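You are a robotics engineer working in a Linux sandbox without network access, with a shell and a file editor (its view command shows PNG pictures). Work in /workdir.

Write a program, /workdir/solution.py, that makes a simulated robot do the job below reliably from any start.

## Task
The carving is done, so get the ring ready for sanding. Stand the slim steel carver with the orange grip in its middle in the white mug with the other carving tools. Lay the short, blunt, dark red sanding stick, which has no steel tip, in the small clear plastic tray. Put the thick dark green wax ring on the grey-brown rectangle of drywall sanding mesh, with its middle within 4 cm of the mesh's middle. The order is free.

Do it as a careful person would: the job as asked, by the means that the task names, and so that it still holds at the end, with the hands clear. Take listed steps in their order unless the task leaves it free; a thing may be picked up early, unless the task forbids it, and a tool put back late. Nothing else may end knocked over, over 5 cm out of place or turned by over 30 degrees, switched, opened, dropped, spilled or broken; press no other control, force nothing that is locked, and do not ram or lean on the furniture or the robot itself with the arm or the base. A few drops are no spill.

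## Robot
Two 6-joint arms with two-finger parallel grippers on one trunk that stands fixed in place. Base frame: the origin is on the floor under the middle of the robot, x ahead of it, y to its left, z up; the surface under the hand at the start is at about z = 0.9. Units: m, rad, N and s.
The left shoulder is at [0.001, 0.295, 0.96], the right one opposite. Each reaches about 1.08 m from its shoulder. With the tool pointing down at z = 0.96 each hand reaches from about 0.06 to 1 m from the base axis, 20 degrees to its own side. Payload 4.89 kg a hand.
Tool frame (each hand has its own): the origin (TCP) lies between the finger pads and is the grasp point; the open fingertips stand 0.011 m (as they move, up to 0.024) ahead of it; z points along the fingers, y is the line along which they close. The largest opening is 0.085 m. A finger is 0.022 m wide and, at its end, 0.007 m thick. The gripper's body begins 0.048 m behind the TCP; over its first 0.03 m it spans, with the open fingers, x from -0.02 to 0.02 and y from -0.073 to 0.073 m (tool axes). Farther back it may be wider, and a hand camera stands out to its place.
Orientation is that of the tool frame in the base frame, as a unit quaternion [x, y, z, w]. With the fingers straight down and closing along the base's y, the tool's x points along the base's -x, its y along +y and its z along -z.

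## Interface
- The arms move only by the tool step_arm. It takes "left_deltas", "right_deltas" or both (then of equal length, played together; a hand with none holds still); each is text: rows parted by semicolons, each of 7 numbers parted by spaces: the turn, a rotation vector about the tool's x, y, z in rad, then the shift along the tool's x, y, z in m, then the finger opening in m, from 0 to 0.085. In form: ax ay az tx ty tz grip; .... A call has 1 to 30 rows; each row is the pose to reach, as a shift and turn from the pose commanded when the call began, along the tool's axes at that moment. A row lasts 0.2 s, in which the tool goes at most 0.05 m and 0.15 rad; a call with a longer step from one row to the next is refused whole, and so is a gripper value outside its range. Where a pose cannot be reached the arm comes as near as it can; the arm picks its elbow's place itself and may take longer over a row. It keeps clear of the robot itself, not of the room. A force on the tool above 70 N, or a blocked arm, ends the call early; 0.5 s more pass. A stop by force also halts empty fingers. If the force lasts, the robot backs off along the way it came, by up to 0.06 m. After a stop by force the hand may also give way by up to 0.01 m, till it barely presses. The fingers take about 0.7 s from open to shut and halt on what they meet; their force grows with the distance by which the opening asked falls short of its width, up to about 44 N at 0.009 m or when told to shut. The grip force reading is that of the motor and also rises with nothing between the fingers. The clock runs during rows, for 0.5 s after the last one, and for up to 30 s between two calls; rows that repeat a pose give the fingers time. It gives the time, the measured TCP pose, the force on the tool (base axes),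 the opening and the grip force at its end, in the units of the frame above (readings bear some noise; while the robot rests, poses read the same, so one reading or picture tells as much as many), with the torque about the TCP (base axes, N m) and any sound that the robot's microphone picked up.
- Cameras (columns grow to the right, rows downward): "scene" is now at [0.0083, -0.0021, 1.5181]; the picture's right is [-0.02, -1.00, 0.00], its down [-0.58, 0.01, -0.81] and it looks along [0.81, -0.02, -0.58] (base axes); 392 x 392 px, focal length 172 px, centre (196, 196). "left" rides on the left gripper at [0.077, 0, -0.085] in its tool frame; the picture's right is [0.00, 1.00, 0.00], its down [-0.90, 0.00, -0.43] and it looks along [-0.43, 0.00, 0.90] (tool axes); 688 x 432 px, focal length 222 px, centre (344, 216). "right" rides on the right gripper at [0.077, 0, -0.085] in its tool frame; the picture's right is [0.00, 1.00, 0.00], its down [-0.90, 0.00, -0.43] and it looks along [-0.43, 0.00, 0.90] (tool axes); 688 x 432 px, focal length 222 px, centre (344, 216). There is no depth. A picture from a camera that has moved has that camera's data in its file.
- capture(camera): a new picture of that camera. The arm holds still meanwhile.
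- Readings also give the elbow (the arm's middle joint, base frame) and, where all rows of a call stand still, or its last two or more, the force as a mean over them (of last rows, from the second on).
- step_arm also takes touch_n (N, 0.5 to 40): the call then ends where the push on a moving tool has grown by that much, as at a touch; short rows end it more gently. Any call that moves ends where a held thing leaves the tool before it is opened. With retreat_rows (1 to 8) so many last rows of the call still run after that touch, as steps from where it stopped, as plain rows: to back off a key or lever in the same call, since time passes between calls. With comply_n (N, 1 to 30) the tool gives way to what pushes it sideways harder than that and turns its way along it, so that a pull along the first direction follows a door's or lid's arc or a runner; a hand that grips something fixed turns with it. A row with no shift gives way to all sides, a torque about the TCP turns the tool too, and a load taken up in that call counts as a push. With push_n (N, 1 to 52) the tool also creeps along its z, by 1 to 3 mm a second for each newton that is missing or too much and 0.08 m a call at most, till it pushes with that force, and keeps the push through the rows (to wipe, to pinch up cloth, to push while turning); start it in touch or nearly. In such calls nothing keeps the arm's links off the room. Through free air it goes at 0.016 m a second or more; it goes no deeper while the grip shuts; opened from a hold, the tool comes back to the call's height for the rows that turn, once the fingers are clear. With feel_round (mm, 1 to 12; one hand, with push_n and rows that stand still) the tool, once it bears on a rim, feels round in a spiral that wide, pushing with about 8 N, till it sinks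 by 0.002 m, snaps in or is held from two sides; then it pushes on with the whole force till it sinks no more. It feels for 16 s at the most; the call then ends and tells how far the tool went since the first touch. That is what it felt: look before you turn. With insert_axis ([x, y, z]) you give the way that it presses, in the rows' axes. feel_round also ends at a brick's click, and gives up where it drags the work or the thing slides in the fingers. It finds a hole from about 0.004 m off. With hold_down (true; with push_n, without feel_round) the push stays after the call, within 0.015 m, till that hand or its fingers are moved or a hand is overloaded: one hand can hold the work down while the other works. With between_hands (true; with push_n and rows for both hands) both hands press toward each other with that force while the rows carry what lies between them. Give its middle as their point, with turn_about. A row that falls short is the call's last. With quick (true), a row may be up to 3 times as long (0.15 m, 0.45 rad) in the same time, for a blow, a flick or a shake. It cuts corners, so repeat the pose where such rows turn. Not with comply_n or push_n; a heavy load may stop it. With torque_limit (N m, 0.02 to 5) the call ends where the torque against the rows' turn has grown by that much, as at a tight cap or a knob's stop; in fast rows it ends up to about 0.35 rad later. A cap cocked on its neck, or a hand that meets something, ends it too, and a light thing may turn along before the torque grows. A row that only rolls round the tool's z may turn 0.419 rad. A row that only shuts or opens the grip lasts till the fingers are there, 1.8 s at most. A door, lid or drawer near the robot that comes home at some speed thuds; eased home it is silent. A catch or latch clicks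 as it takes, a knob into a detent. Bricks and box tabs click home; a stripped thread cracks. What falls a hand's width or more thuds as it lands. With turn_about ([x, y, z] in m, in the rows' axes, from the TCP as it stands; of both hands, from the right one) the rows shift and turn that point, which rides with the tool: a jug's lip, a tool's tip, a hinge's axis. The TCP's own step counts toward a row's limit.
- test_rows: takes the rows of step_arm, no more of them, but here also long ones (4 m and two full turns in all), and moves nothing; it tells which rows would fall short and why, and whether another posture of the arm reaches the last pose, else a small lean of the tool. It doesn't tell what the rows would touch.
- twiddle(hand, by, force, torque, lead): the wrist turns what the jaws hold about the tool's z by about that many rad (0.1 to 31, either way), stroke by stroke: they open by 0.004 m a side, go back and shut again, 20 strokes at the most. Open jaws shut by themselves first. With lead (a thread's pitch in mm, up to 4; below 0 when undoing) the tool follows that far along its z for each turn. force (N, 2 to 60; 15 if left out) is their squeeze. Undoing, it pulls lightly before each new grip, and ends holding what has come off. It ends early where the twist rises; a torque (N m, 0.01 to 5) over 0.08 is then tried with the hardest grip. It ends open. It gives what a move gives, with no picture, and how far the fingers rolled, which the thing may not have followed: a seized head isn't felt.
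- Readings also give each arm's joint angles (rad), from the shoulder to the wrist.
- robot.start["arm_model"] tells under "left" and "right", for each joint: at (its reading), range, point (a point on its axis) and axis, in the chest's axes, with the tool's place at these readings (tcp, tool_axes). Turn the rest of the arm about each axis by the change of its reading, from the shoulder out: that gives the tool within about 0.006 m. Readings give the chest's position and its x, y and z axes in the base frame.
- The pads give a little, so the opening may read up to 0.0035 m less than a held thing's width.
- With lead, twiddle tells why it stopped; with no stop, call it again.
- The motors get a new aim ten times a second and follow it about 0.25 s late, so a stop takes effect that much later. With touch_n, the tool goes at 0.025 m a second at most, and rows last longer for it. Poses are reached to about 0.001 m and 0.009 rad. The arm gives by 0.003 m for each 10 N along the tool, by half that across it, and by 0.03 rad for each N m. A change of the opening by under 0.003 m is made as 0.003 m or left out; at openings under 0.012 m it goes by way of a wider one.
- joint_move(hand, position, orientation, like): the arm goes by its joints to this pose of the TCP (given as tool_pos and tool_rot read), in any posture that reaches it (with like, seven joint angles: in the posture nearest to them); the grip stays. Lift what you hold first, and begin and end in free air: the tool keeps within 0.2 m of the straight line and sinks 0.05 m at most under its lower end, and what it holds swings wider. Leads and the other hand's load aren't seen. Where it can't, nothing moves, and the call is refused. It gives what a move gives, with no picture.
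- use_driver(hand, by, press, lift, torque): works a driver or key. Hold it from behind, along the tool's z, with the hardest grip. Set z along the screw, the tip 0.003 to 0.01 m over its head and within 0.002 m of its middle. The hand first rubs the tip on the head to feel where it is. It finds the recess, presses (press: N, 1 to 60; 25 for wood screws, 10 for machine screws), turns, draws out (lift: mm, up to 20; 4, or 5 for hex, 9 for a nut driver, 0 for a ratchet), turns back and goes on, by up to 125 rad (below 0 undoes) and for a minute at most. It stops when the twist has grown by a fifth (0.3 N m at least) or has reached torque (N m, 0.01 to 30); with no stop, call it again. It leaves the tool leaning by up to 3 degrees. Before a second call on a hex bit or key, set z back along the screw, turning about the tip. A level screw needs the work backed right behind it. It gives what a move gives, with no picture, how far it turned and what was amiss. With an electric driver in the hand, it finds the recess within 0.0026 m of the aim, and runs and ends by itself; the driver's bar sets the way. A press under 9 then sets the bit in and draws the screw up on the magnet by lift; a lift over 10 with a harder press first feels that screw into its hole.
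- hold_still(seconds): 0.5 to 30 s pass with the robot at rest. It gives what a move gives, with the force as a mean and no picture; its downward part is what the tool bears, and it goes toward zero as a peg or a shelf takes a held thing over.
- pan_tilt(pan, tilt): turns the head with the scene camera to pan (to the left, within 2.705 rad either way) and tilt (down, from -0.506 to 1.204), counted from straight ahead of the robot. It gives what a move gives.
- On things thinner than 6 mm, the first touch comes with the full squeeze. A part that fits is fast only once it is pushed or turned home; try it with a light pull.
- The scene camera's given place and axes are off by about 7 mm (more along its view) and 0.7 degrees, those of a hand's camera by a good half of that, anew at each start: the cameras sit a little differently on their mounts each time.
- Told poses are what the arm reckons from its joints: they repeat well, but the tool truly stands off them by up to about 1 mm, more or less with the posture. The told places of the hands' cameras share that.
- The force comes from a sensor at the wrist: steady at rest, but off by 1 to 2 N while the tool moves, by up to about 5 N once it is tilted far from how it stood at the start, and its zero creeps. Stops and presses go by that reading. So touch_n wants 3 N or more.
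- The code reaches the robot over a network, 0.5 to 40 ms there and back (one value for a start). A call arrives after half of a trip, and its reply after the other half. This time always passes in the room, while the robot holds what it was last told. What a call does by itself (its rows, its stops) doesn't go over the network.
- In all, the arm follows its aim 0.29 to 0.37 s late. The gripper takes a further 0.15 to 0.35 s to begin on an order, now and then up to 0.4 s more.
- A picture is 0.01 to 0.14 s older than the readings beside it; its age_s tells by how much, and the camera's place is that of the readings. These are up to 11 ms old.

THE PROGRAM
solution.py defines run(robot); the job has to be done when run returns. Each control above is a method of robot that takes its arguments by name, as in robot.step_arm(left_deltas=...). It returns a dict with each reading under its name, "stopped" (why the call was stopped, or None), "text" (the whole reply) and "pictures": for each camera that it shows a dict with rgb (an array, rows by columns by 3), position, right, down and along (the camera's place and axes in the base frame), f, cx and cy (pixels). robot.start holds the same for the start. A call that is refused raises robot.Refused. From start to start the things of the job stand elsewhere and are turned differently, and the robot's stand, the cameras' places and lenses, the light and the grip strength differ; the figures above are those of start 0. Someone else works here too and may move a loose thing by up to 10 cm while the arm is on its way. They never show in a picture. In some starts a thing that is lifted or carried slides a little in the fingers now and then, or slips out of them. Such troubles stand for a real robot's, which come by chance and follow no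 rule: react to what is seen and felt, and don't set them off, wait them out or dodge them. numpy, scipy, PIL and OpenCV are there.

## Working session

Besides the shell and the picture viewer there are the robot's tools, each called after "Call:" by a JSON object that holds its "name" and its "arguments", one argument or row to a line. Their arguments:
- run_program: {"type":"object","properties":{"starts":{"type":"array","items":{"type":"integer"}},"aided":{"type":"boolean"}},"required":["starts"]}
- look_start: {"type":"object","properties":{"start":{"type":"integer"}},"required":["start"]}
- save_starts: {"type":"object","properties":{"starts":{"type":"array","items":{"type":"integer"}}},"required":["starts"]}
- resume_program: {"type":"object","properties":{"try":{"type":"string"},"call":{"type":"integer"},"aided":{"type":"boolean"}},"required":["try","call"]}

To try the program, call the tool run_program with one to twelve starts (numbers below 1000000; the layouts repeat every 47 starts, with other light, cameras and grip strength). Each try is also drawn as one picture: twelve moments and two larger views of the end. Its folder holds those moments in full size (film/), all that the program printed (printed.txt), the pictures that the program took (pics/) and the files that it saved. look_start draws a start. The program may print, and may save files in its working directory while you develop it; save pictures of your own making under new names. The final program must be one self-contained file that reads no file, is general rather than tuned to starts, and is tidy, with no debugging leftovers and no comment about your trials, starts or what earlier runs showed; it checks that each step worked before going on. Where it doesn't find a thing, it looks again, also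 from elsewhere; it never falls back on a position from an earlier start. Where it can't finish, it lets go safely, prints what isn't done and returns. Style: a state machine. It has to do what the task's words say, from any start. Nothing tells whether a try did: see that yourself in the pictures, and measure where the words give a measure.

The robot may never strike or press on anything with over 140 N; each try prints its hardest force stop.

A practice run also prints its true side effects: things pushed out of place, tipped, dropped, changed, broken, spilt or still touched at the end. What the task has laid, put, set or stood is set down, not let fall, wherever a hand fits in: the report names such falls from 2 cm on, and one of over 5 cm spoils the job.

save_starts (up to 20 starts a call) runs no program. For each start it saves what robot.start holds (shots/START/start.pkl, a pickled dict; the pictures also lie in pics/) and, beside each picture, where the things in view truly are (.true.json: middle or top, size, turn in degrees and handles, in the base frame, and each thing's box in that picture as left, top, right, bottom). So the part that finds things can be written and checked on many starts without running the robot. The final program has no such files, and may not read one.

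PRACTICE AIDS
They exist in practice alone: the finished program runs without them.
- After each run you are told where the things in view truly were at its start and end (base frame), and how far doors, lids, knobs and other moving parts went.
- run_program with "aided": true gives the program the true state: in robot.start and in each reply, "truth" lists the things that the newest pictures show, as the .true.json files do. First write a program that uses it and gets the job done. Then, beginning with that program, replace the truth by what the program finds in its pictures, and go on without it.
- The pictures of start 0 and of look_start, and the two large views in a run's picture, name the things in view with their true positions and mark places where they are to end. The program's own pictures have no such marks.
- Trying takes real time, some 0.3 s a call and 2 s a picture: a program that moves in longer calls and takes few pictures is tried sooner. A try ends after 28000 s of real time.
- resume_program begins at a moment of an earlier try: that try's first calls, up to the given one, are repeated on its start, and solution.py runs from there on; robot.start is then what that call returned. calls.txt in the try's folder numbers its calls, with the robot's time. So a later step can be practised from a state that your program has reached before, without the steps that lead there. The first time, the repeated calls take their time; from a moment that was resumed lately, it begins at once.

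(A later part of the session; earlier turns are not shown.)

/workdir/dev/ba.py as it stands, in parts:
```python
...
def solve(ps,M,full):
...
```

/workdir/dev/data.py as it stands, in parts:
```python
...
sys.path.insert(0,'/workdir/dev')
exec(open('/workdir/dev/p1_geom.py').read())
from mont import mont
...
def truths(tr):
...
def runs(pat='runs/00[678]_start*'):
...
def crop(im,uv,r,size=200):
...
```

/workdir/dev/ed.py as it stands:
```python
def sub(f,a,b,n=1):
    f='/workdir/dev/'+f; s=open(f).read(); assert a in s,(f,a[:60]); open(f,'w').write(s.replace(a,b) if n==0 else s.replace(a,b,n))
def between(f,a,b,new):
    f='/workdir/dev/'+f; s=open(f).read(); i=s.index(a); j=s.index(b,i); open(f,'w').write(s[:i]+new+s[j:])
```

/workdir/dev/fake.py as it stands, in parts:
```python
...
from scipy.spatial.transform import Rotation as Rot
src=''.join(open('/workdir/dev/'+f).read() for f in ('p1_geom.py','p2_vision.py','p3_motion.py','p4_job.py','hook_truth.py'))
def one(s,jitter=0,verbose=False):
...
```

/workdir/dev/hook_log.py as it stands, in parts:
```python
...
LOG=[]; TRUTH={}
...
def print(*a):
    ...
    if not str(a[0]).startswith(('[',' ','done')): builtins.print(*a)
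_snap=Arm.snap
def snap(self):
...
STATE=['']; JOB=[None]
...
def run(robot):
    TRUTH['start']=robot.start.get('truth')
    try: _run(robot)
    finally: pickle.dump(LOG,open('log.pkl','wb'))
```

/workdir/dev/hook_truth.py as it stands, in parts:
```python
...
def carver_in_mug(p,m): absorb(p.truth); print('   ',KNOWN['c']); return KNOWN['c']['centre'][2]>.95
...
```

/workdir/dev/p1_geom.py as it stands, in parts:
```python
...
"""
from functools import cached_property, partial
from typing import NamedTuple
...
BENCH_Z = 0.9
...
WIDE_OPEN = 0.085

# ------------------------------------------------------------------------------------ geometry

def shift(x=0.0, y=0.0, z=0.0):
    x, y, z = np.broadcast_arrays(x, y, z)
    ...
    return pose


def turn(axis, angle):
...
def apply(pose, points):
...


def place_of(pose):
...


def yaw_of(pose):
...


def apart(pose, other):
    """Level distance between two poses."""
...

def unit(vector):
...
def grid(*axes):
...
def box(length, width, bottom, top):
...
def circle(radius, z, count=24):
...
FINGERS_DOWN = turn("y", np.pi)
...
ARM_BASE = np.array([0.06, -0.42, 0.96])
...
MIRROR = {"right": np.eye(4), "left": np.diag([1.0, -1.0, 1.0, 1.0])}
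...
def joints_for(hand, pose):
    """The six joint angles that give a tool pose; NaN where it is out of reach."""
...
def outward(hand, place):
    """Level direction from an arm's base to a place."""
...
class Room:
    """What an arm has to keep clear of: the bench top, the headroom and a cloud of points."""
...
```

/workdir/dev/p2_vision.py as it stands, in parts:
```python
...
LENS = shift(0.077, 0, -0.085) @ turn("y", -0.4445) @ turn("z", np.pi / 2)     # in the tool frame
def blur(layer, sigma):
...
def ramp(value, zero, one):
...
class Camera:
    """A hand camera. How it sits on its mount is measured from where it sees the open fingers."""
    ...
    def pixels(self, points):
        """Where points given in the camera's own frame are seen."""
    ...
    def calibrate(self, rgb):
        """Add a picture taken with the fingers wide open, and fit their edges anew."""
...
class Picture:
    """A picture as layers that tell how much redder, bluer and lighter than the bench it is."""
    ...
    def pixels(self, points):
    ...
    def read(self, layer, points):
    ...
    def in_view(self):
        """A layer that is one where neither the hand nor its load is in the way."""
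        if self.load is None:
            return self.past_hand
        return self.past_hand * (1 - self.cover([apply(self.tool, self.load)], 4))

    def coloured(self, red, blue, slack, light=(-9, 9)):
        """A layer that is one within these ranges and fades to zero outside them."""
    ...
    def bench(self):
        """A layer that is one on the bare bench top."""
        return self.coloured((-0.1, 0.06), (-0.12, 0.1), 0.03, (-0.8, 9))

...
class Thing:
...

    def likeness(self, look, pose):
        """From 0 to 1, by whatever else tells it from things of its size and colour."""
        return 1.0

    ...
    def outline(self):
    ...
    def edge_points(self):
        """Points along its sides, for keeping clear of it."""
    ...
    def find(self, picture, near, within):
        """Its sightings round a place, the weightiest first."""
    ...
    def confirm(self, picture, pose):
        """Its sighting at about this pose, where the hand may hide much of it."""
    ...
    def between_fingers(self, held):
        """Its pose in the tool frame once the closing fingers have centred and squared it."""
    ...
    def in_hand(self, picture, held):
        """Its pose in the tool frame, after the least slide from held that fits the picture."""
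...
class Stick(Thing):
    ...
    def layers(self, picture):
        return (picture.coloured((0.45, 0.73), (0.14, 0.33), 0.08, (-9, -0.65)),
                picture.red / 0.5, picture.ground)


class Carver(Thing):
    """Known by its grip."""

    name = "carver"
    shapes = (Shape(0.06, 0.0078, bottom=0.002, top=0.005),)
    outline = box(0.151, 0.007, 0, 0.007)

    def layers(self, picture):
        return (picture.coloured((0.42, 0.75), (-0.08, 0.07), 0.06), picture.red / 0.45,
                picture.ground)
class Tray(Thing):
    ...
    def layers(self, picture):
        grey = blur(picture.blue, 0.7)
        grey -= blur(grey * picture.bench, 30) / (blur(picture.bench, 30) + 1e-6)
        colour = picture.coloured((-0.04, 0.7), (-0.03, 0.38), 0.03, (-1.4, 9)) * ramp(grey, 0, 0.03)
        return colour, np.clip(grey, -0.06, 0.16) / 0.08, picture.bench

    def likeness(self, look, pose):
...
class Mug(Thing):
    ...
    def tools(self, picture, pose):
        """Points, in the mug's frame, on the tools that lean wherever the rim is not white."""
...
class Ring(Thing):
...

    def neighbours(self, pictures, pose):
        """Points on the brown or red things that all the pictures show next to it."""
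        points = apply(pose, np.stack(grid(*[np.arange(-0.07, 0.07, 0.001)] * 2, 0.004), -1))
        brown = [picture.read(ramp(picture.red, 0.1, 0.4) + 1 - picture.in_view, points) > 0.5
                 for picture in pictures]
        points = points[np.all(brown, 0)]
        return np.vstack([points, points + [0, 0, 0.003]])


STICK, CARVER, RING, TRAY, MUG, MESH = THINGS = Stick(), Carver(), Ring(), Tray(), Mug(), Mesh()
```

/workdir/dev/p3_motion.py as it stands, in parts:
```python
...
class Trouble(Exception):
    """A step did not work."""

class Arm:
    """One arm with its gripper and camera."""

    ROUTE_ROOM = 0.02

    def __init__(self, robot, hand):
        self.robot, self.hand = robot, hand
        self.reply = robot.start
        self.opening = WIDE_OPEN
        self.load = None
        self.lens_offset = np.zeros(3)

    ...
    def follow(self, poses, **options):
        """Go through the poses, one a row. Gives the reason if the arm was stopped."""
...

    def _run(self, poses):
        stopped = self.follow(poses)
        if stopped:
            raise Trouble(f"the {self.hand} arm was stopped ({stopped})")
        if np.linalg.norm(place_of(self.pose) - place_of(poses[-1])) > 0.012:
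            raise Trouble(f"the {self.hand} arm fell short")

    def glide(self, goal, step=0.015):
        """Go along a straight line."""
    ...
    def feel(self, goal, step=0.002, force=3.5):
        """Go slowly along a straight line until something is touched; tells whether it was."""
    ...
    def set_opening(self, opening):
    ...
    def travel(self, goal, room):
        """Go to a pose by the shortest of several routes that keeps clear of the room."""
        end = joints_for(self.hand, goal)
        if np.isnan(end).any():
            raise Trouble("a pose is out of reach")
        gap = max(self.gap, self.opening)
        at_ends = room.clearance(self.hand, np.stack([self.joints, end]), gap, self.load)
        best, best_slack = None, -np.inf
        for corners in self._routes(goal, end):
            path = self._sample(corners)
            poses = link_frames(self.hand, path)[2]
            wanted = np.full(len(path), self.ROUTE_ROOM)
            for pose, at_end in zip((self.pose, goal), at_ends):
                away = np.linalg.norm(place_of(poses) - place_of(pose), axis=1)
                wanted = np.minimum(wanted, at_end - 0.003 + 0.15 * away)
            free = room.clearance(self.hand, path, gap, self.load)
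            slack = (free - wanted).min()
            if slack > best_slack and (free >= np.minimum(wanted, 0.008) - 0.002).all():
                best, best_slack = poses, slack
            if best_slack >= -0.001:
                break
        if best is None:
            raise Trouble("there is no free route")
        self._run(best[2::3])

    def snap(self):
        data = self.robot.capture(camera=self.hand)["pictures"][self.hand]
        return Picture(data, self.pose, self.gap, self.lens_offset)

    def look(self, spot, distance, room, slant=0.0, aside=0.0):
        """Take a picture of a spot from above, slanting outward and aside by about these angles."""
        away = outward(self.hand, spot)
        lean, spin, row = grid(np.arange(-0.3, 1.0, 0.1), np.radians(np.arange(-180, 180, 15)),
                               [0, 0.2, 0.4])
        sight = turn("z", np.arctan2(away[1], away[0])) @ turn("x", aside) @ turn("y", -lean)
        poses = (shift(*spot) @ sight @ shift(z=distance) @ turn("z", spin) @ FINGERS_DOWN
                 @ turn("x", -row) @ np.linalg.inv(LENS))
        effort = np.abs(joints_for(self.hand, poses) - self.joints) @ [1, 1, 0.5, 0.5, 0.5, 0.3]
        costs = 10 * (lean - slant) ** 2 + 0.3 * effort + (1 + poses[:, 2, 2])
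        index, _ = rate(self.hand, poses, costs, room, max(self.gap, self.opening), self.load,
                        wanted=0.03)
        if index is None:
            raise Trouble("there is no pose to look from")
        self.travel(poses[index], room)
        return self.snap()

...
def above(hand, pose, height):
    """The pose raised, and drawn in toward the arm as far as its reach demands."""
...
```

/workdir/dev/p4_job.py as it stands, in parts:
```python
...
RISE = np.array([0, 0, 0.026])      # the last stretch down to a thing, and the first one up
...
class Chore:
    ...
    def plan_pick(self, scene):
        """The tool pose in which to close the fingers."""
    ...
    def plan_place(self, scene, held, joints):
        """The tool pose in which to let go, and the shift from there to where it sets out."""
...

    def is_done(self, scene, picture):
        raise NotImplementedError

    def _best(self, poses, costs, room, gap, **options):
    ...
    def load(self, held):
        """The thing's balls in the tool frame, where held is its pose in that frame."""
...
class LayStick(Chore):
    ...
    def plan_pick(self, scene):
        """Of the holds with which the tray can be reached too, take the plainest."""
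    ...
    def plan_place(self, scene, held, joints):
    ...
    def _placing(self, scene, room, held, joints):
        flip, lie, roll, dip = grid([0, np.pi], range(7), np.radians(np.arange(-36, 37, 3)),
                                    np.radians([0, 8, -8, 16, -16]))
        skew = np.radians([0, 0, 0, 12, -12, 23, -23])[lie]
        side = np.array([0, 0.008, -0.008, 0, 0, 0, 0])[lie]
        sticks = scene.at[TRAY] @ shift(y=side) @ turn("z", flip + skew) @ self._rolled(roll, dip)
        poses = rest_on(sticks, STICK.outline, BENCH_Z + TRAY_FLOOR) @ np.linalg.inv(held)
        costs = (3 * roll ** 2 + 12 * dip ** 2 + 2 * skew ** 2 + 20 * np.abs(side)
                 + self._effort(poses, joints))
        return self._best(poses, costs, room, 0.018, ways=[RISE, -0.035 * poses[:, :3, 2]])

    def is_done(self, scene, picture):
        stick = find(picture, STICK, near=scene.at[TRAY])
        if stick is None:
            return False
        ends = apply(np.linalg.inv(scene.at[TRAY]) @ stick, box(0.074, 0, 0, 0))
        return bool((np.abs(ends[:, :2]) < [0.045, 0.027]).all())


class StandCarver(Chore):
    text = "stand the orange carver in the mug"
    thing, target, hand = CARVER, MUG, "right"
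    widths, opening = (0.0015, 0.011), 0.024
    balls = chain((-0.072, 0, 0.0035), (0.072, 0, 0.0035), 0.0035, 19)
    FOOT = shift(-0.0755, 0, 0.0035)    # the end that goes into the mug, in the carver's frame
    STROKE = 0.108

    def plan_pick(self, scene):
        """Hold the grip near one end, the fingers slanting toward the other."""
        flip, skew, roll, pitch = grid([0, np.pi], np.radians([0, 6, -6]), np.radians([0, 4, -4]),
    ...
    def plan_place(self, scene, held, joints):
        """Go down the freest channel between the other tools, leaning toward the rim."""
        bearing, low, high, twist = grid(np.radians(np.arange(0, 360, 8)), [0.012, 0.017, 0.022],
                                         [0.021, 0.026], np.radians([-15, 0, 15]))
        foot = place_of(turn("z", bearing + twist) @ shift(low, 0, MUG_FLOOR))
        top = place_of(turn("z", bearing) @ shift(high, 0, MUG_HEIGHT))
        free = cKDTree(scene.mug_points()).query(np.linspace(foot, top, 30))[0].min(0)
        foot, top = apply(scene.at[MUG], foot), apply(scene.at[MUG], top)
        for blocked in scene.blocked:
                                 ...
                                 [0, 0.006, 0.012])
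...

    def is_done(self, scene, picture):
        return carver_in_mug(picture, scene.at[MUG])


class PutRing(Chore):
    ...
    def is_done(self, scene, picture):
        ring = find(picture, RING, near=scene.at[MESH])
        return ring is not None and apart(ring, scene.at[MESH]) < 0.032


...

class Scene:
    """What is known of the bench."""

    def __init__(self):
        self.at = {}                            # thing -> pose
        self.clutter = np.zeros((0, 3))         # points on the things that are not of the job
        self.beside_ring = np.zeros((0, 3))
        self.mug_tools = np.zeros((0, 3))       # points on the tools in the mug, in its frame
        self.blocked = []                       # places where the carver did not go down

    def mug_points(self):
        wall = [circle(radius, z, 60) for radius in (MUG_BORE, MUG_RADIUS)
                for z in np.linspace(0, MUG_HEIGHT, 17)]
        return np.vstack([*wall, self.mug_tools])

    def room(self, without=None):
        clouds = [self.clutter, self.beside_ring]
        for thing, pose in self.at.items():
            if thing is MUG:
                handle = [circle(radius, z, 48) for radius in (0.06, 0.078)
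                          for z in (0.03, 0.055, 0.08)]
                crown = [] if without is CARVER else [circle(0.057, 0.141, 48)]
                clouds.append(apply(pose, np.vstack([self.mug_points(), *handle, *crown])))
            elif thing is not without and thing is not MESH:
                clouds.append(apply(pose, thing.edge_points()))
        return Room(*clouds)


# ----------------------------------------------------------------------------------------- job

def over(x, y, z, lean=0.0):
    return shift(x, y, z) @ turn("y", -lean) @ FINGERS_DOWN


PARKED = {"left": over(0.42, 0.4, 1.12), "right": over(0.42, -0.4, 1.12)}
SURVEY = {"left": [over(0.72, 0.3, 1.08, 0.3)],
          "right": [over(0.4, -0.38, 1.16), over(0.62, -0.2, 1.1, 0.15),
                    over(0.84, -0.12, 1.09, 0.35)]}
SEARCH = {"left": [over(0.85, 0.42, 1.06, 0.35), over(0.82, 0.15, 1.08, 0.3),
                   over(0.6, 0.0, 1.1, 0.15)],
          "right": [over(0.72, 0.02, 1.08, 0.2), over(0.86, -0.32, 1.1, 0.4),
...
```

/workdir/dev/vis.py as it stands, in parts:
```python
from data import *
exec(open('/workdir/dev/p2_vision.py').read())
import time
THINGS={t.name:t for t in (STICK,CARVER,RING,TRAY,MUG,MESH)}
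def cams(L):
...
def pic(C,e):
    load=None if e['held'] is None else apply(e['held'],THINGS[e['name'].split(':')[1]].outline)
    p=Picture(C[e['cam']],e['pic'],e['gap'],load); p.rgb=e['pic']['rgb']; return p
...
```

View /workdir/dev/a.png

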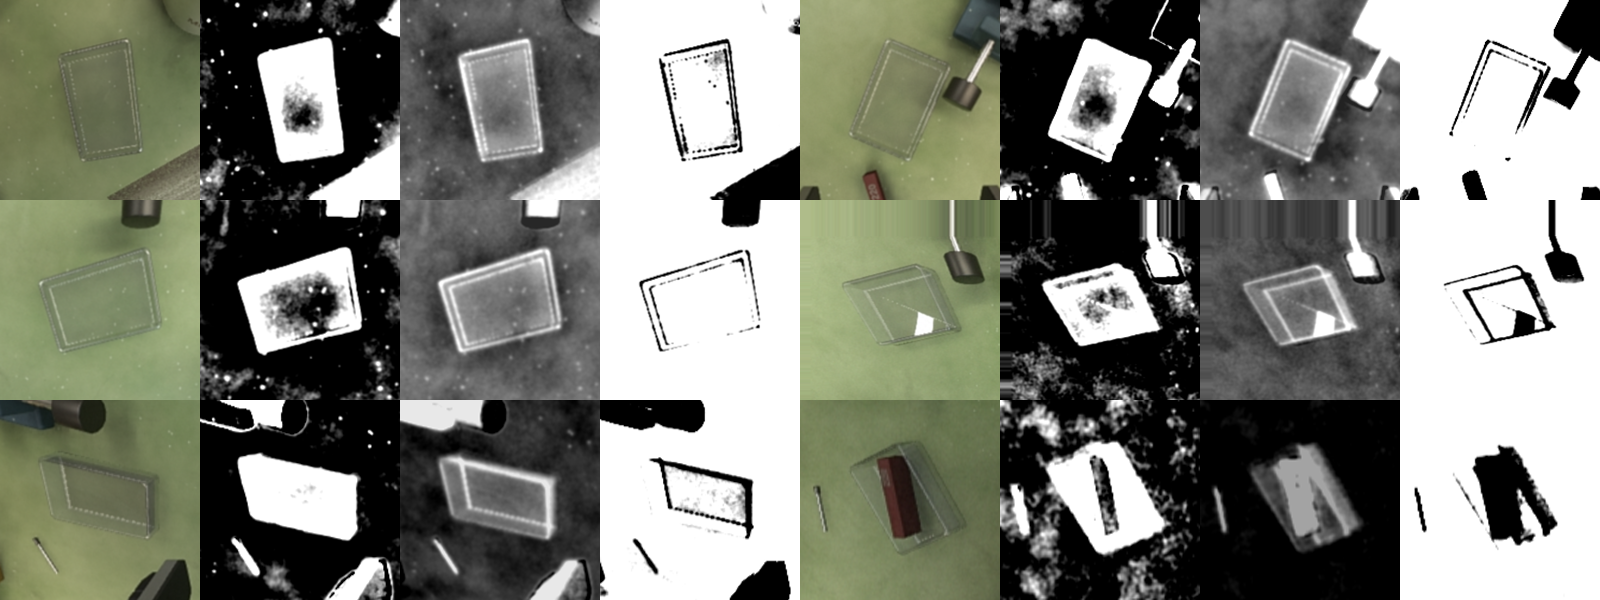

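```bash
cd /workdir/dev; python3 - <<'EOF'
from ed import *
between('p2_vision.py','        grey = blur(picture.blue, 0.7)','    def likeness(self, look, pose):\n        clear','''        grey, spread = blur(picture.blue, 0.7), partial(cv2.blur, ksize=(151, 151))
        grey -= spread(grey * picture.bench) / (spread(picture.bench) + 1e-3)
        colour = picture.coloured((-0.04, 0.7), (-0.03, 0.38), 0.03, (-1.4, 9))
        return colour * ramp(grey, -0.005, 0.025), np.clip(grey, -0.06, 0.1) / 0.06, picture.bench

''')
sub('p2_vision.py','self.coloured((-0.1, 0.06), (-0.12, 0.1)','self.coloured((-0.22, 0.06), (-0.12, 0.1)')
sub('p2_vision.py','''                picture.ground)


class Tray''','''                picture.ground)

    def area_in_mug(self, picture, mug):
        """How much of the mug's mouth, in square metres, shows the grip's colour."""
        x, y = grid(*[np.arange(-0.04, 0.04, 0.001)] * 2)
        mouth = np.column_stack([x, y, np.full_like(x, Mug.HEIGHT)])[np.hypot(x, y) < Mug.BORE]
        orange = picture.coloured((0.47, 0.95), (-0.3, 0.07), 0.03, (-2.2, 9))
        orange = cv2.morphologyEx(orange, cv2.MORPH_OPEN, np.ones((2, 2)))
        return 1e-6 * picture.read(orange, apply(mug, mouth)).sum()


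class Tray''')
open('p2_vision.py','a').write('''

class Clutter:
    """The space over the bench through which no picture has yet shown the bench top."""

    LEVELS = np.array([0.003, 0.008, 0.014, 0.021, 0.029, 0.038, 0.048, 0.06, 0.075, 0.09, 0.11])
    OVERHANG = 5        # from this level up, whatever is there has to rest on something

    def __init__(self):
        axes = np.arange(0.1, 1.4, 0.004), np.arange(-0.9, 0.8, 0.004), BENCH_Z + self.LEVELS
        self.cells = np.stack(np.meshgrid(*axes, indexing="ij"), -1)
        self.solid = np.ones(self.cells.shape[:3], bool)
        self.points = np.zeros((0, 3))

    def carve(self, picture, known):
        """Take out what this picture shows to be free, or to be one of the known things."""
        free = cv2.morphologyEx(picture.bench, cv2.MORPH_CLOSE, np.ones((3, 3)))
        for thing, pose in known.items():
            if thing is MUG:
                away = np.linalg.norm(self.cells[:, :, 0] - place_of(pose), axis=-1)
                self.solid[away < 0.085] = False
            elif apply(np.linalg.inv(picture.pose) @ pose, thing.outline)[:, 2].min() > 0.03:
                cover = picture.cover([apply(pose, thing.outline)], 3)
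                free += cover * (picture.light > -0.9) if thing in (TRAY, MESH) else cover
        free = cv2.erode(np.minimum(free, 1) * picture.in_view, np.ones((3, 3)))
        self.solid[self.solid] = picture.read(free, self.cells[self.solid]) < 0.5
        high = self.solid[..., self.OVERHANG - 1:]
        high &= np.logical_and.accumulate(high, axis=-1)
        solid = self.solid & self._behind_bench_edge()[..., None]
        self.points = self.cells[solid & ~ndimage.binary_erosion(solid)]

    def _behind_bench_edge(self):
        """The columns that have bench top between them and both arms' bases."""
        bench = ndimage.binary_opening(~self.solid[..., 0], iterations=3)
        behind = np.ones_like(bench)
        for mirror in MIRROR.values():
            x, y = np.moveaxis(self.cells[:, :, 0, :2] - mirror[:2, :3] @ ARM_BASE, -1, 0)
            bearing, distance = (100 * (np.arctan2(y, x) + np.pi)).astype(int), np.hypot(x, y)
            edge = np.full(630, np.inf)
            np.minimum.at(edge, bearing[bench], distance[bench])
            behind &= distance > ndimage.maximum_filter(edge, 3)[bearing]
        return behind
''')

# ---- motion
sub('p3_motion.py','''        self.load = None
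        self.lens_offset = np.zeros(3)''','''        self.load = None        # balls round what is held, in the tool frame
        self.camera = Camera(robot.start["pictures"][hand])''')
sub('p3_motion.py','''    def _run(self, poses):
        stopped = self.follow(poses)''','''    def _run(self, poses):
        """Go through the poses and come to rest."""
        stopped = self.follow(np.concatenate([poses, poses[[-1, -1]]]))''')
between('p3_motion.py','    def snap(self):','        effort = np.abs','''    def snap(self):
        data = self.robot.capture(camera=self.hand)["pictures"][self.hand]
        if self.gap > WIDE_OPEN - 0.001 and self.camera.contrast < 0.6:
            self.camera.calibrate(data["rgb"])
        return Picture(self.camera, data, self.gap, self.load)

    def look(self, spot, distance, room, slant=0.0, aside=0.0):
        """Take a picture of a spot from above, slanting outward and aside by about these angles.

        With a load, the hand stays farther off and looks past it.
        """
        away = outward(self.hand, spot)
        empty = self.load is None
        lean, spin, row, column = grid(np.arange(-0.3, 1.0, 0.1),
                                       np.radians(np.arange(-180, 180, 15)), [0.1, 0.25, 0.4],
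                                       0 if empty else [-0.45, 0.45])
        sight = turn("z", np.arctan2(away[1], away[0])) @ turn("x", aside) @ turn("y", -lean)
        poses = (shift(*spot) @ sight @ shift(z=distance + (0 if empty else 0.06)) @ turn("z", spin)
                 @ FINGERS_DOWN @ turn("y", column) @ turn("x", -row) @ np.linalg.inv(LENS))
''')
sub('p2_vision.py','''        return self.past_hand * (1 - self.cover([apply(self.tool, self.load)], 4))''','''        corners = self.load[:, None, :3] + self.load[:, None, 3:] * box(2, 2, -1, 1)
        return self.past_hand * (1 - self.cover([apply(self.tool, corners.reshape(-1, 3))], 3))''')

# ---- chores
f='p4_job.py'
for a,b in (('TRAY_FLOOR','Tray.FLOOR'),('MUG_FLOOR','Mug.FLOOR'),('MUG_HEIGHT','Mug.HEIGHT'),('MUG_BORE','Mug.BORE'),('MUG_RADIUS','Mug.RADIUS')): sub(f,a,b,0)
sub(f,'''    def is_done(self, scene, picture):
        raise''','''    def is_done(self, scene, picture):
        """Whether a picture of the target shows the thing in its place."""
        raise''')
between(f,'        stick = find(picture, STICK','\n\nclass StandCarver','''        if not scene.note(picture, STICK, scene.at[TRAY]):
            return False
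        ends = apply(np.linalg.inv(scene.at[TRAY]) @ scene.at[STICK], STICK.outline)
        return bool((np.abs(ends[:, :2]) < [0.0455, 0.0305]).all())
''')
sub(f,'carver_in_mug(picture, scene.at[MUG])','CARVER.area_in_mug(picture, scene.at[MUG]) > 12e-6')
between(f,'        ring = find(picture, RING','\n\n# ------','''        return (scene.note(picture, RING, scene.at[MESH])
                and apart(scene.at[RING], scene.at[MESH]) < 0.032)
''')
s=open(f).read(); i=s.index('class Scene:')
open(f,'w').write(s[:i]+'''class Scene:
    """What is known of the bench."""

    SURE, LIKELY = 0.65, 0.25       # weights of a sighting that is believed, or worth a closer look

    def __init__(self):
        self.at = {}                                    # thing -> pose
        self.leads = {thing: [] for thing in THINGS}    # sightings not yet followed up
        self.clutter = Clutter()
        self.beside_ring = np.zeros((0, 3))
        self.mug_tools = np.zeros((0, 3))               # in the mug's frame
        self.blocked = []                               # places where the carver did not go down

    def note(self, picture, thing, near, within=0.15):
        """Update a thing's pose from a picture; tells whether it was surely seen."""
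        sightings = thing.find(picture, place_of(near), within)
        if not sightings or sightings[0].weight < self.SURE:
            return False
        self.at[thing] = sightings[0].pose
        return True

    def gather(self, pictures, things):
        """Collect leads to things from wide views."""
        for thing in things:
            self.leads[thing] = sorted(
                (sighting for picture in pictures
                 for sighting in thing.find(picture, [*place_of(picture.tool)[:2], BENCH_Z], 0.42)
                 if sighting.weight > self.LIKELY), key=lambda sighting: -sighting.weight)

    def mug_points(self):
        wall = [circle(radius, z, 60) for radius in (Mug.BORE, Mug.RADIUS)
                for z in np.linspace(0, Mug.HEIGHT, 17)]
        return np.vstack([*wall, self.mug_tools])

    def room(self, without=None):
        clouds = [self.clutter.points, self.beside_ring]
        for thing, pose in self.at.items():
            if thing is MUG:
                handle = [circle(radius, z, 48) for radius in (0.06, 0.078)
                          for z in (0.03, 0.055, 0.08)]
                crown = [] if without is CARVER else [circle(0.057, 0.141, 48)]
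                clouds.append(apply(pose, np.vstack([self.mug_points(), *handle, *crown])))
            elif thing is not without and thing is not MESH:
                clouds.append(apply(pose, thing.edge_points()))
        return Room(*clouds)


# ----------------------------------------------------------------------------------------- job

def over(x, y, z, lean=0.0):
    return shift(x, y, z) @ turn("y", -lean) @ FINGERS_DOWN


PARKED = {"left": over(0.42, 0.4, 1.12), "right": over(0.42, -0.4, 1.12)}
SURVEY = {"left": [over(0.7, -0.1, 1.1, 0.1), over(0.9, 0.36, 1.09, 0.3)],
          "right": [over(0.42, -0.36, 1.16), over(0.68, -0.26, 1.15, 0.12),
                    over(0.86, -0.16, 1.1, 0.33)]}
SEARCH = {"left": [over(0.86, 0.48, 1.08, 0.3), over(0.88, 0.15, 1.08, 0.33),
                   over(0.8, -0.05, 1.1, 0.33), over(0.6, -0.1, 1.1, 0.05)],
          "right": [over(0.78, 0.02, 1.1, 0.25), over(0.9, -0.32, 1.1, 0.35),
                    over(0.62, -0.48, 1.1, 0.05), over(0.55, -0.12, 1.1),
                    over(0.36, -0.52, 1.1, -0.2)]}
VIEWS = {MUG: (0.18, 0.0), TRAY: (0.2, 0.1), MESH: (0.25, 0.3), STICK: (0.2, 0.1),
         CARVER: (0.22, 0.1), RING: (0.18, 0.3)}        # distance and slant of a close look
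MOST_TRIES = 7


class Job:
    """The state machine: each state is a method that returns the next one, or None at the end."""

    def __init__(self, robot):
        self.arms = {hand: Arm(robot, hand) for hand in ("left", "right")}
        self.scene = Scene()
        self.chores = [LayStick(), StandCarver(), PutRing()]
        self.tries = dict.fromkeys(self.chores, 0)
        self.done, self.surveyed = set(), set()
        self.reviews = 0
        self.chore, self.arm = None, self.arms["left"]
        self.grasp = self.held = self.release = self.way_in = None

    def run(self):
        state = self.choose
        while state is not None:
            try:
                state = state()
            except Trouble as trouble:
                print(f"{state.__name__}: {trouble}")
                state = self.choose if state == self.recover else self.recover

    # States

    def choose(self):
        """Take up the next chore that is still open."""
        for chore in self.chores:
            if chore not in self.done and self.tries[chore] < MOST_TRIES:
                self.tries[chore] += 1
                self.chore = chore
                self.use(chore.hand)
                return self.prepare if chore.hand in self.surveyed else self.survey
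        return self.review

    def survey(self):
        """Look over the bench with this hand, until its camera is calibrated too."""
        arm, scene = self.arm, self.scene
        pictures = list(self.wide_views(SURVEY[arm.hand]))
        more = self.wide_views(SEARCH[arm.hand][::-1])
        while arm.camera.contrast < 0.25:
            pictures.append(next(more, None))
            if pictures[-1] is None:
                raise Trouble(f"the {arm.hand} camera does not see its fingers")
        self.surveyed.add(arm.hand)
        things = {thing for chore in self.chores if chore.hand == arm.hand
                  for thing in (chore.thing, chore.target)} | {MESH}
        scene.gather(pictures, things)
        for thing in things:
            if scene.leads[thing] and scene.leads[thing][0].weight > scene.SURE:
                scene.at[thing] = scene.leads[thing][0].pose
        for picture in pictures:
            scene.clutter.carve(picture, scene.at)
        if MUG in things:
            self.locate(MUG)
        return self.prepare

    def prepare(self):
        """Have a close look at the target, then at the thing."""
        self.locate(self.chore.target)
        self.locate(self.chore.thing)
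        return self.approach

    def approach(self):
        """Hover over the thing until it is seen where the grasp was planned for."""
        arm, thing, scene = self.arm, self.chore.thing, self.scene
        for _ in range(4):
            planned_for = scene.at[thing]
            grasp = self.chore.plan_pick(scene)
            if grasp is None:
                raise Trouble(f"there is no safe way to take the {thing.name}")
            arm.opening = 0.05
            arm.travel(above(arm.hand, grasp, 0.055), scene.room())
            sighting = thing.confirm(arm.snap(), planned_for)
            if sighting.score < 0.5:
                self.locate(thing)
                continue
            scene.at[thing] = sighting.pose
            change = thing.change(planned_for, sighting.pose)
            self.grasp = change @ grasp
            if (apart(self.grasp, grasp) < 0.005 and abs(yaw_of(change)) < 0.08
                    and np.isfinite(joints_for(arm.hand, self.grasp)).all()):
                return self.take
        raise Trouble(f"the {thing.name} does not stay where it is seen")

    def take(self):
        """Come down, close the fingers and lift."""
        arm, chore = self.arm, self.chore
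        arm.opening = chore.opening
        arm.glide(above(arm.hand, self.grasp, RISE[2]))
        if chore.feels_bench:
            arm.feel(shift(z=-0.007) @ self.grasp, step=0.003)
            if place_of(arm.pose)[2] > place_of(self.grasp)[2] + 0.005:
                raise Trouble("the fingers came down on something")
            arm.glide(shift(z=0.0012) @ arm.pose)
        elif arm.feel(self.grasp):
            arm.glide(shift(z=0.002) @ arm.pose)
        arm.set_opening(0)
        self.grasp = arm.pose
        self.held = chore.thing.between_fingers(np.linalg.inv(arm.pose) @ self.scene.at[chore.thing])
        arm.load = chore.load(self.held)
        self.check_hold()
        arm.glide(above(arm.hand, arm.pose, 0.015), step=0.005)
        arm.glide(above(arm.hand, arm.pose, 0.02))
        self.check_hold(arm.snap())
        return self.carry

    def carry(self):
        """Bring the thing over its target, until target and hold are seen as they were planned."""
        arm, chore, scene = self.arm, self.chore, self.scene
        target_stays = False
        for _ in range(6):
            target, held = scene.at[chore.target], self.held
            release, self.way_in = chore.plan_place(scene, held, arm.joints)
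            if release is None:
                raise Trouble(f"there is no safe way to the {chore.target.name}")
            arm.travel(above(arm.hand, shift(*self.way_in) @ release, 0.012), self.room())
            picture = arm.snap()
            self.check_hold(picture)
            sighting = chore.target.confirm(picture, target)
            if not target_stays and (sighting.score < 0.5 or apart(sighting.pose, target) > 0.005):
                self.locate(chore.target)
                target_stays = apart(scene.at[chore.target], target) < 0.005
                continue
            self.release = release @ held @ np.linalg.inv(self.held)
            slid = np.linalg.inv(release) @ self.release
            if (np.linalg.norm(place_of(slid)) < 0.003 and np.trace(slid) > 3.995
                    and np.isfinite(joints_for(arm.hand, self.release)).all()):
                return self.set_down
        raise Trouble(f"the {chore.target.name} does not stay where it is seen")

    def set_down(self):
        """Lower the thing until it touches, and let go if that is as deep as it should be."""
        arm = self.arm
        entry = shift(*self.way_in) @ self.release
        arm.glide(entry)
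        beyond = 0.004 if self.chore.feels_bench else 0.0
        arm.feel(shift(*(-beyond * unit(self.way_in))) @ self.release, step=0.003)
        if self.holding() and (place_of(arm.pose) - place_of(self.release))[2] > 0.01:
            self.scene.blocked.append(apply(self.release, arm.load[:1, :3])[0])
            arm.glide(entry, step=0.008)
            self.tries[self.chore] += 1
            if self.tries[self.chore] > MOST_TRIES:
                raise Trouble(f"the {self.chore.thing.name} does not go in")
            self.check_hold(self.locate(self.chore.target))
            return self.carry
        self.let_go()
        return self.check

    def check(self):
        """See that the thing lies or stands where it should."""
        if self.seen_done(self.chore):
            self.done.add(self.chore)
        else:
            print(f"check: the {self.chore.thing.name} is not in its place")
        return self.choose

    def recover(self):
        """Put back whatever is held and get the hand clear."""
        arm = self.arm
        if self.held is None:
            if place_of(arm.pose)[2] < BENCH_Z + 0.06:
                arm.glide(above(arm.hand, arm.pose, 0.03))
        else:
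            try:
                if self.holding():
                    self.put_back()
            finally:
                self.let_go()
        target = self.scene.at.get(self.chore.target)
        near_target = target is not None and apart(arm.pose, target) < 0.12
        self.tries[self.chore] += near_target
        return self.check if near_target and self.tries[self.chore] <= MOST_TRIES else self.choose

    def review(self):
        return self.finish

    def finish(self):
        """Draw the hand back and tell what is left."""
        try:
            self.park()
        except Trouble as trouble:
            print(f"finish: {trouble}")
        for chore in self.chores:
            print(("done: " if chore in self.done else "NOT done: ") + chore.text)

    # Hands

    def room(self):
        return self.scene.room(without=None if self.held is None else self.chore.thing)

    def park(self):
        self.arm.travel(PARKED[self.arm.hand], self.room())

    def use(self, hand):
        """Work with this hand from now on, the other one out of its way."""
        if self.arm.hand != hand:
            self.park()
        self.arm = self.arms[hand]

    def holding(self):
        return self.chore.widths[0] < self.arm.gap < self.chore.widths[1]

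    def check_hold(self, picture=None):
        """Feel, and see in the picture, that the thing is in the fingers and how."""
        if not self.holding():
            raise Trouble(f"the {self.chore.thing.name} is not in the fingers")
        if picture is not None:
            self.held = self.chore.thing.in_hand(picture, self.held)
            self.arm.load = self.chore.load(self.held)

    def put_back(self):
        """Bring the thing down where it was taken or, with no way there, straight below."""
        arm = self.arm
        try:
            arm.travel(above(arm.hand, self.grasp, 0.04), self.room())
            arm.feel(self.grasp, step=0.003)
        except Trouble:
            arm.feel(shift(z=BENCH_Z - place_of(arm.pose)[2]) @ arm.pose, step=0.004)

    def let_go(self):
        arm = self.arm
        lying = arm.pose @ self.held
        self.scene.at[self.chore.thing] = (shift(*place_of(lying)[:2], BENCH_Z)
                                           @ turn("z", yaw_of(lying)))
        self.held = arm.load = None
        arm.set_opening(arm.gap + 0.011)
        arm.glide(arm.pose @ shift(z=-0.04), step=0.008)

    # Eyes

    def wide_views(self, poses):
        """Pictures from those of the poses that the hand can get to."""
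        for pose in poses:
            if self.held is None:
                self.arm.opening = WIDE_OPEN
            with suppress(NoWay):
                self.arm.travel(pose, self.room())
                yield self.arm.snap()

    def close_view(self, thing, pose, aside):
        distance, slant = VIEWS[thing]
        if self.held is None:
            self.arm.opening = WIDE_OPEN
        spot = place_of(pose) + [0, 0, thing.outline[:, 2].max()]
        return self.arm.look(spot, distance, self.room(), slant, aside)

    def places_to_try(self, thing):
        """Where a thing was last seen, then the leads that are left, then those of a new search."""
        scene = self.scene
        if thing in scene.at:
            yield scene.at[thing]
        yield from (lead.pose for lead in scene.leads[thing][:4])
        for picture in self.wide_views(SURVEY[self.arm.hand][::-1] + SEARCH[self.arm.hand]):
            scene.gather([picture], [thing])
            yield from (lead.pose for lead in scene.leads[thing][:2])

    def locate(self, thing, aside=0.0):
        """Find a thing in a close view, searching for it if need be. Gives that picture."""
        tried = []
        for pose in self.places_to_try(thing):
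            repeats = sum(apart(pose, other) < 0.04 for other in tried)
            tried.append(pose)
            if repeats < 2:
                with suppress(NoWay):
                    picture = self.inspect(thing, pose, aside + 0.25 * repeats)
                    if picture is not None:
                        return picture
        raise Trouble(f"the {thing.name} is nowhere to be seen")

    def inspect(self, thing, pose, aside):
        """Look for a thing near a pose and note it and what is round it. Gives the picture."""
        scene = self.scene
        picture = self.close_view(thing, pose, aside + (0.3 if thing is RING else 0))
        sightings = thing.find(picture, place_of(pose), 0.16)
        if sightings and sightings[0].weight > scene.LIKELY and apart(sightings[0].pose, pose) > 0.03:
            pose = sightings[0].pose
            picture = self.close_view(thing, pose, aside + (0.3 if thing is RING else 0))
        if not scene.note(picture, thing, pose, within=0.05):
            return None
        if thing is MUG:
            scene.mug_tools = MUG.tools(picture, scene.at[MUG])
        if thing is RING:
            first, other = scene.at[RING], self.close_view(RING, scene.at[RING], aside - 0.35)
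            if not scene.note(other, RING, first, within=0.03):
                return None
            scene.at[RING] = RING.triangulate([picture, other], [first, scene.at[RING]])
            scene.beside_ring = RING.neighbours([picture, other], scene.at[RING])
        scene.clutter.carve(picture, scene.at)
        return picture

    def seen_done(self, chore):
        return any(chore.is_done(self.scene, self.locate(chore.target, aside))
                   for aside in (0, 0.3, -0.3))


def run(robot):
    Job(robot).run()
''')
sub('p2_vision.py','''    def neighbours(self''','''    def triangulate(self, pictures, poses):
        """Its pose, height included, from where two pictures put it at an assumed height."""
        middle = self.outline.mean(0)
        eyes = np.array([place_of(picture.pose) for picture in pictures])
        rays = unit(place_of(np.array(poses)) + middle - eyes)
        across = np.eye(3) - rays[:, :, None] * rays[:, None]
        hold = 0.01 * np.eye(3)
        point = np.linalg.solve(across.sum(0) + hold, np.einsum("nij,nj->i", across, eyes)
                                + hold @ (place_of(poses[0]) + middle))
        return shift(*(point - middle))

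    def neighbours(self''')
sub('p1_geom.py','from functools','from contextlib import suppress\nfrom functools')
sub('p3_motion.py','''class Arm:''','''class NoWay(Trouble):
    """A move was not begun, for want of reach or room."""


class Arm:''')
for m in ('a pose is out of reach','there is no free route','there is no pose to look from'): sub('p3_motion.py',f'Trouble("{m}")',f'NoWay("{m}")')
between('hook_log.py','_snap=Arm.snap','STATE=[','''class Spy:
    def __init__(s,r): s.r=r
    def __getattr__(s,n): return getattr(s.r,n)
    def capture(s,camera): s.last=s.r.capture(camera=camera); return s.last
_snap=Arm.snap
def snap(self):
    p=_snap(self); r=self.robot.last
    LOG.append(dict(name=STATE[0],cam=self.hand,pic=r['pictures'][self.hand],truth=r.get('truth'),pose=self.pose,gap=self.gap,held=JOB[0].held,load=self.load,contrast=self.camera.contrast,at={k.name:v for k,v in JOB[0].scene.at.items()}))
    return p
Arm.snap=snap
''')
sub('hook_log.py','try: _run(robot)','try: _run(Spy(robot))')
sub('vis.py',"    load=None if e['held'] is None else apply(e['held'],THINGS[e['name'].split(':')[1]].outline)","    load=e.get('load',None if e['held'] is None else np.c_[apply(e['held'],THINGS[e['name'].split(':')[1]].outline),np.zeros(len(THINGS[e['name'].split(':')[1]].outline))])")
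EOF
cat > t8.py <<'EOF'
from vis import *
ims=[]
for r,L in runs('runs/008*'):
    C=cams(L); K={}
    for e in L[::-1]: K.update(truths(e['truth']))
    P=[pic(C,e) for e in L]; o=[]
    for n,k in (('sanding stick',7),('tray',9),('carver',12),('mug',14),('ring',18),('mesh',20)):
        s=THINGS[n].confirm(P[k],K[n]); o.append(f'{n[:4]} {s.score:.2f}/{s.seen:.1f}/{1000*apart(s.pose,K[n]):.0f}')
    print(r,*o,'orange',[round(1e6*CARVER.area_in_mug(P[k],K['mug'])) for k in (4,15)],'ringz',round(RING.triangulate(P[16:18],[RING.confirm(P[k],shift(z=.004)@K['ring']).pose for k in (16,17)])[2,3],4))
    o=[]
    for n,k in (('sanding stick',8),('sanding stick',9),('carver',13),('carver',14),('ring',19),('ring',20)):
        h=L[k]['held']; d=np.linalg.inv(h)@THINGS[n].in_hand(P[k],h@shift(.006)); o.append(np.array([*d[:3,3]*1000,np.degrees(d[0,2])]).round().astype(int))
    print('     held',*o)
    if r in ('008_start14','008_start19','008_start43'):
        c=Clutter(); t=time.time()
        for k in (1,2,3,4,5,6,11): c.carve(P[k],{THINGS[n]:K[n] for n in THINGS if n!='ring'})
        print('     carve',(time.time()-t)/7,len(c.points))
        H=np.zeros(c.solid.shape[:2]); ij=np.round((c.points[:,:2]-[.1,-.9])/.004).astype(int); np.maximum.at(H,tuple(ij.T),c.points[:,2]-.9+.01)
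        im=cv2.applyColorMap((H/.12*255).astype('u1'),cv2.COLORMAP_TURBO)[...,::-1].copy(); im[H==0]=0
        for n in THINGS: cv2.polylines(im,[cv2.convexHull(np.round((apply(K[n],THINGS[n].outline)[:,1::-1]-[-.9,.1])/.004).astype('i4'))],True,(255,255,255))
        ims.append(cv2.resize(im[::-1,::-1],None,fx=1.6,fy=1.6,interpolation=cv2.INTER_NEAREST))
        for p,pts,c0 in ((P[4],apply(K['mug'],MUG.tools(P[4],K['mug']))[::5],K['mug']@shift(z=.096)),(P[16],RING.neighbours(P[16:18],K['ring'])[::7],K['ring'])):
            im=cv2.resize(p.rgb,None,fx=2,fy=2)
            for u in p.pixels(pts): cv2.circle(im,tuple((2*u+1).astype(int).tolist()),1,(255,255,0),-1)
            ims.append(crop(im,2*p.pixels(place_of(c0)),220,520))
from PIL import Image
Image.fromarray(np.vstack([np.hstack(ims[i:i+3]) for i in (0,3,6)])).resize((1376,1248),Image.LANCZOS).save('/workdir/dev/a.png')
EOF
python3 t8.py
```

```text
008_start1 sand 1.00/1.0/1 tray 1.00/0.6/3 carv 1.00/1.0/2 mug 0.86/0.6/1 ring 0.83/1.0/1 mesh 1.00/0.7/2 orange [0, 203] ringz 0.8962
     held [ 0  0 -1  0] [ 1  0 -1  0] [-1  1 -1  0] [-1  1  1  2] [-1  0 -1  0] [-1  0 -1  0]
008_start14 sand 1.00/1.0/2 tray 1.00/0.5/4 carv 1.00/1.0/2 mug 0.85/0.6/1 ring 0.21/1.0/1 mesh 1.00/0.5/2 orange [0, 155] ringz 0.8959
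     held [ 0  0 -1  0] [-1  0  0  1] [-2  0  0  0] [-2  0  0  1] [ 3 -2  0  0] [ 0  0 -3  0]
     carve 0.10906328473772321 65874
008_start19 sand 1.00/1.0/1 tray 1.00/0.7/4 carv 1.00/1.0/3 mug 0.85/0.6/1 ring 0.03/1.0/1 mesh 1.00/0.5/3 orange [0, 208] ringz 0.8942
     held [0 0 0 2] [ 3 -1 -3  0] [-2  0 -1  6] [-1  0  0  0] [ 4  1 -2  0] [ 0  0 -2  0]
     carve 0.1066431999206543 82104
008_start28 sand 1.00/1.0/1 tray 1.00/0.5/1 carv 1.00/1.0/2 mug 0.85/0.6/1 ring 0.27/1.0/1 mesh 1.00/0.5/2 orange [0, 191] ringz 0.895
     held [-1  0  1 -6] [-1  0 -1  2] [-1  0  2 -3] [-2  0  1  0] [0 0 3 0] [ 0  0 -3  0]
008_start35 sand 1.00/1.0/1 tray 1.00/0.8/6 carv 1.00/1.0/2 mug 0.87/0.6/0 ring 0.92/1.0/1 mesh 1.00/0.6/1 orange [0, 160] ringz 0.8955
     held [ 4  0 -3  0] [ 3  0 -4  0] [-1  0  0 -4] [-1  0  1 -1] [ 1  0 -1  0] [ 1  0 -1  0]
008_start39 sand 1.00/1.0/2 tray 0.79/0.5/6 carv 1.00/1.0/1 mug 0.85/0.6/1 ring 0.06/1.0/0 mesh 1.00/0.4/1 orange [0, 183] ringz 0.8937
     held [ 0  0 -2 -1] [-1  0 -1  0] [-1  0 -1  1] [-1  0  1  0] [ 4 -2  0  0] [1 1 0 0]
008_start43 sand 1.00/1.0/1 tray 1.00/0.6/5 carv 1.00/1.0/0 mug 0.85/0.6/2 ring 0.61/1.0/0 mesh 1.00/0.6/1 orange [0, 195] ringz 0.8966
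     held [ 1 -1 -1  0] [ 1 -1 -1  0] [0 0 1 1] [0 0 0 2] [ 0  0 -2  0] [ 0  1 -1  0]
     carve 0.10240006446838379 90594
008_start5 sand 1.00/1.0/1 tray 1.00/0.5/1 carv 1.00/1.0/0 mug 0.85/0.6/2 ring 0.92/1.0/1 mesh 1.00/0.6/1 orange [0, 204] ringz 0.8951
     held [ 0  0 -1  0] [ 0  0 -2  1] [-2  0  0  1] [-1  0  1  2] [ 0  0 -1  0] [0 0 0 0]
```

View /workdir/dev/a.png

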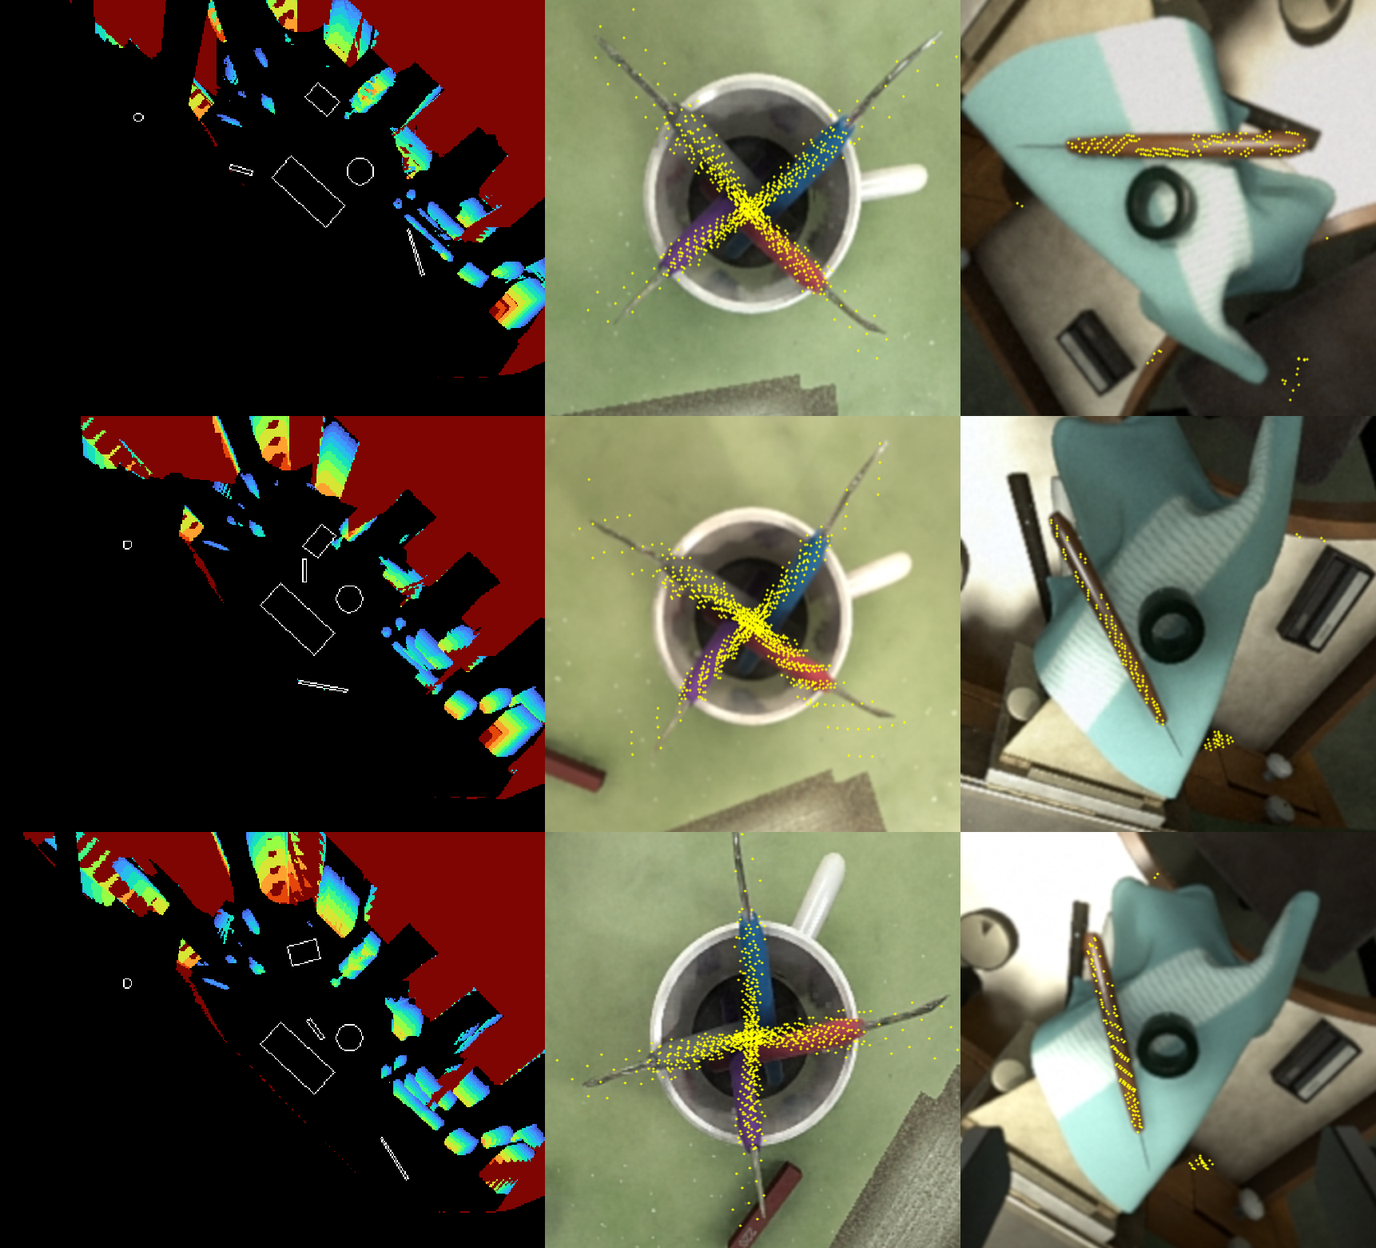

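```bash
cd /workdir/dev; python3 - <<'EOF'
from ed import *
sub('p2_vision.py','''        solid = self.solid & self._behind_bench_edge()[..., None]
''','''        solid = self.solid & self._behind_bench_edge()[..., None]
        half_width = ndimage.maximum_filter(ndimage.distance_transform_edt(solid.any(-1), 0.004), 5)
        solid &= self.LEVELS < 0.025 + 2 * half_width[..., None]    # narrow things are not tall
''')
sub('p2_vision.py','''            behind &= distance > ndimage.maximum_filter(edge, 3)[bearing]
        return behind''','''            behind &= distance > ndimage.maximum_filter(edge, 3)[bearing]
        return ~ndimage.binary_dilation(~behind & ~bench, iterations=12, mask=~bench)''')
EOF
python3 why.py ring 8_14:18 8_19:18 8_28:18 8_39:18 8_43:18 8_19:19 8_14:21 8_1:21
```

```text
8_14:18 [ 0.52 -0.77  0.  ] judge [0.21 1.  ] like 1.0 steps [ 0.29  0.41  0.18 -0.  ] col 0.55 gr 0.92 rbl [0.1  0.29 0.1 ]
8_19:18 [-0.26 -1.02  0.  ] judge [0.03 1.  ] like 1.0 steps [-0.    0.11  0.08 -0.22] col 0.55 gr 0.88 rbl [0.08 0.33 0.21]
8_28:18 [-0.77 -0.52  0.  ] judge [0.27 1.  ] like 1.0 steps [ 0.42  0.54  0.16 -0.02] col 0.55 gr 0.89 rbl [ 0.11  0.25 -0.04]
8_39:18 [0.   0.01 0.  ] judge [0.06 1.  ] like 1.0 steps [ 0.04  0.2   0.08 -0.23] col 0.54 gr 0.88 rbl [0.11 0.25 0.18]
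8_43:18 [-0.25 -0.25  0.  ] judge [0.61 1.  ] like 1.0 steps [0.43 0.88 0.92 0.85] col 0.55 gr 0.86 rbl [-0.    0.28 -0.87]
8_19:19 [0. 0. 0.] judge [0. 0.] like 0.0 steps [ 0.51  0.61 -0.87 -0.58] col 0.0 gr 0.88 rbl [0.08 0.33 0.09]
8_14:21 [ 0.26 -0.77  0.  ] judge [1. 1.] like 1.0 steps [0.91 0.93 0.95 0.92] col 0.8 gr 1.0 rbl [-0.17 -0.02 -1.6 ]
8_1:21 [-0.26  1.03  0.  ] judge [1. 1.] like 1.0 steps [0.94 0.95 0.96 0.92] col 1.0 gr 1.0 rbl [-0.58 -0.11 -1.91]
```

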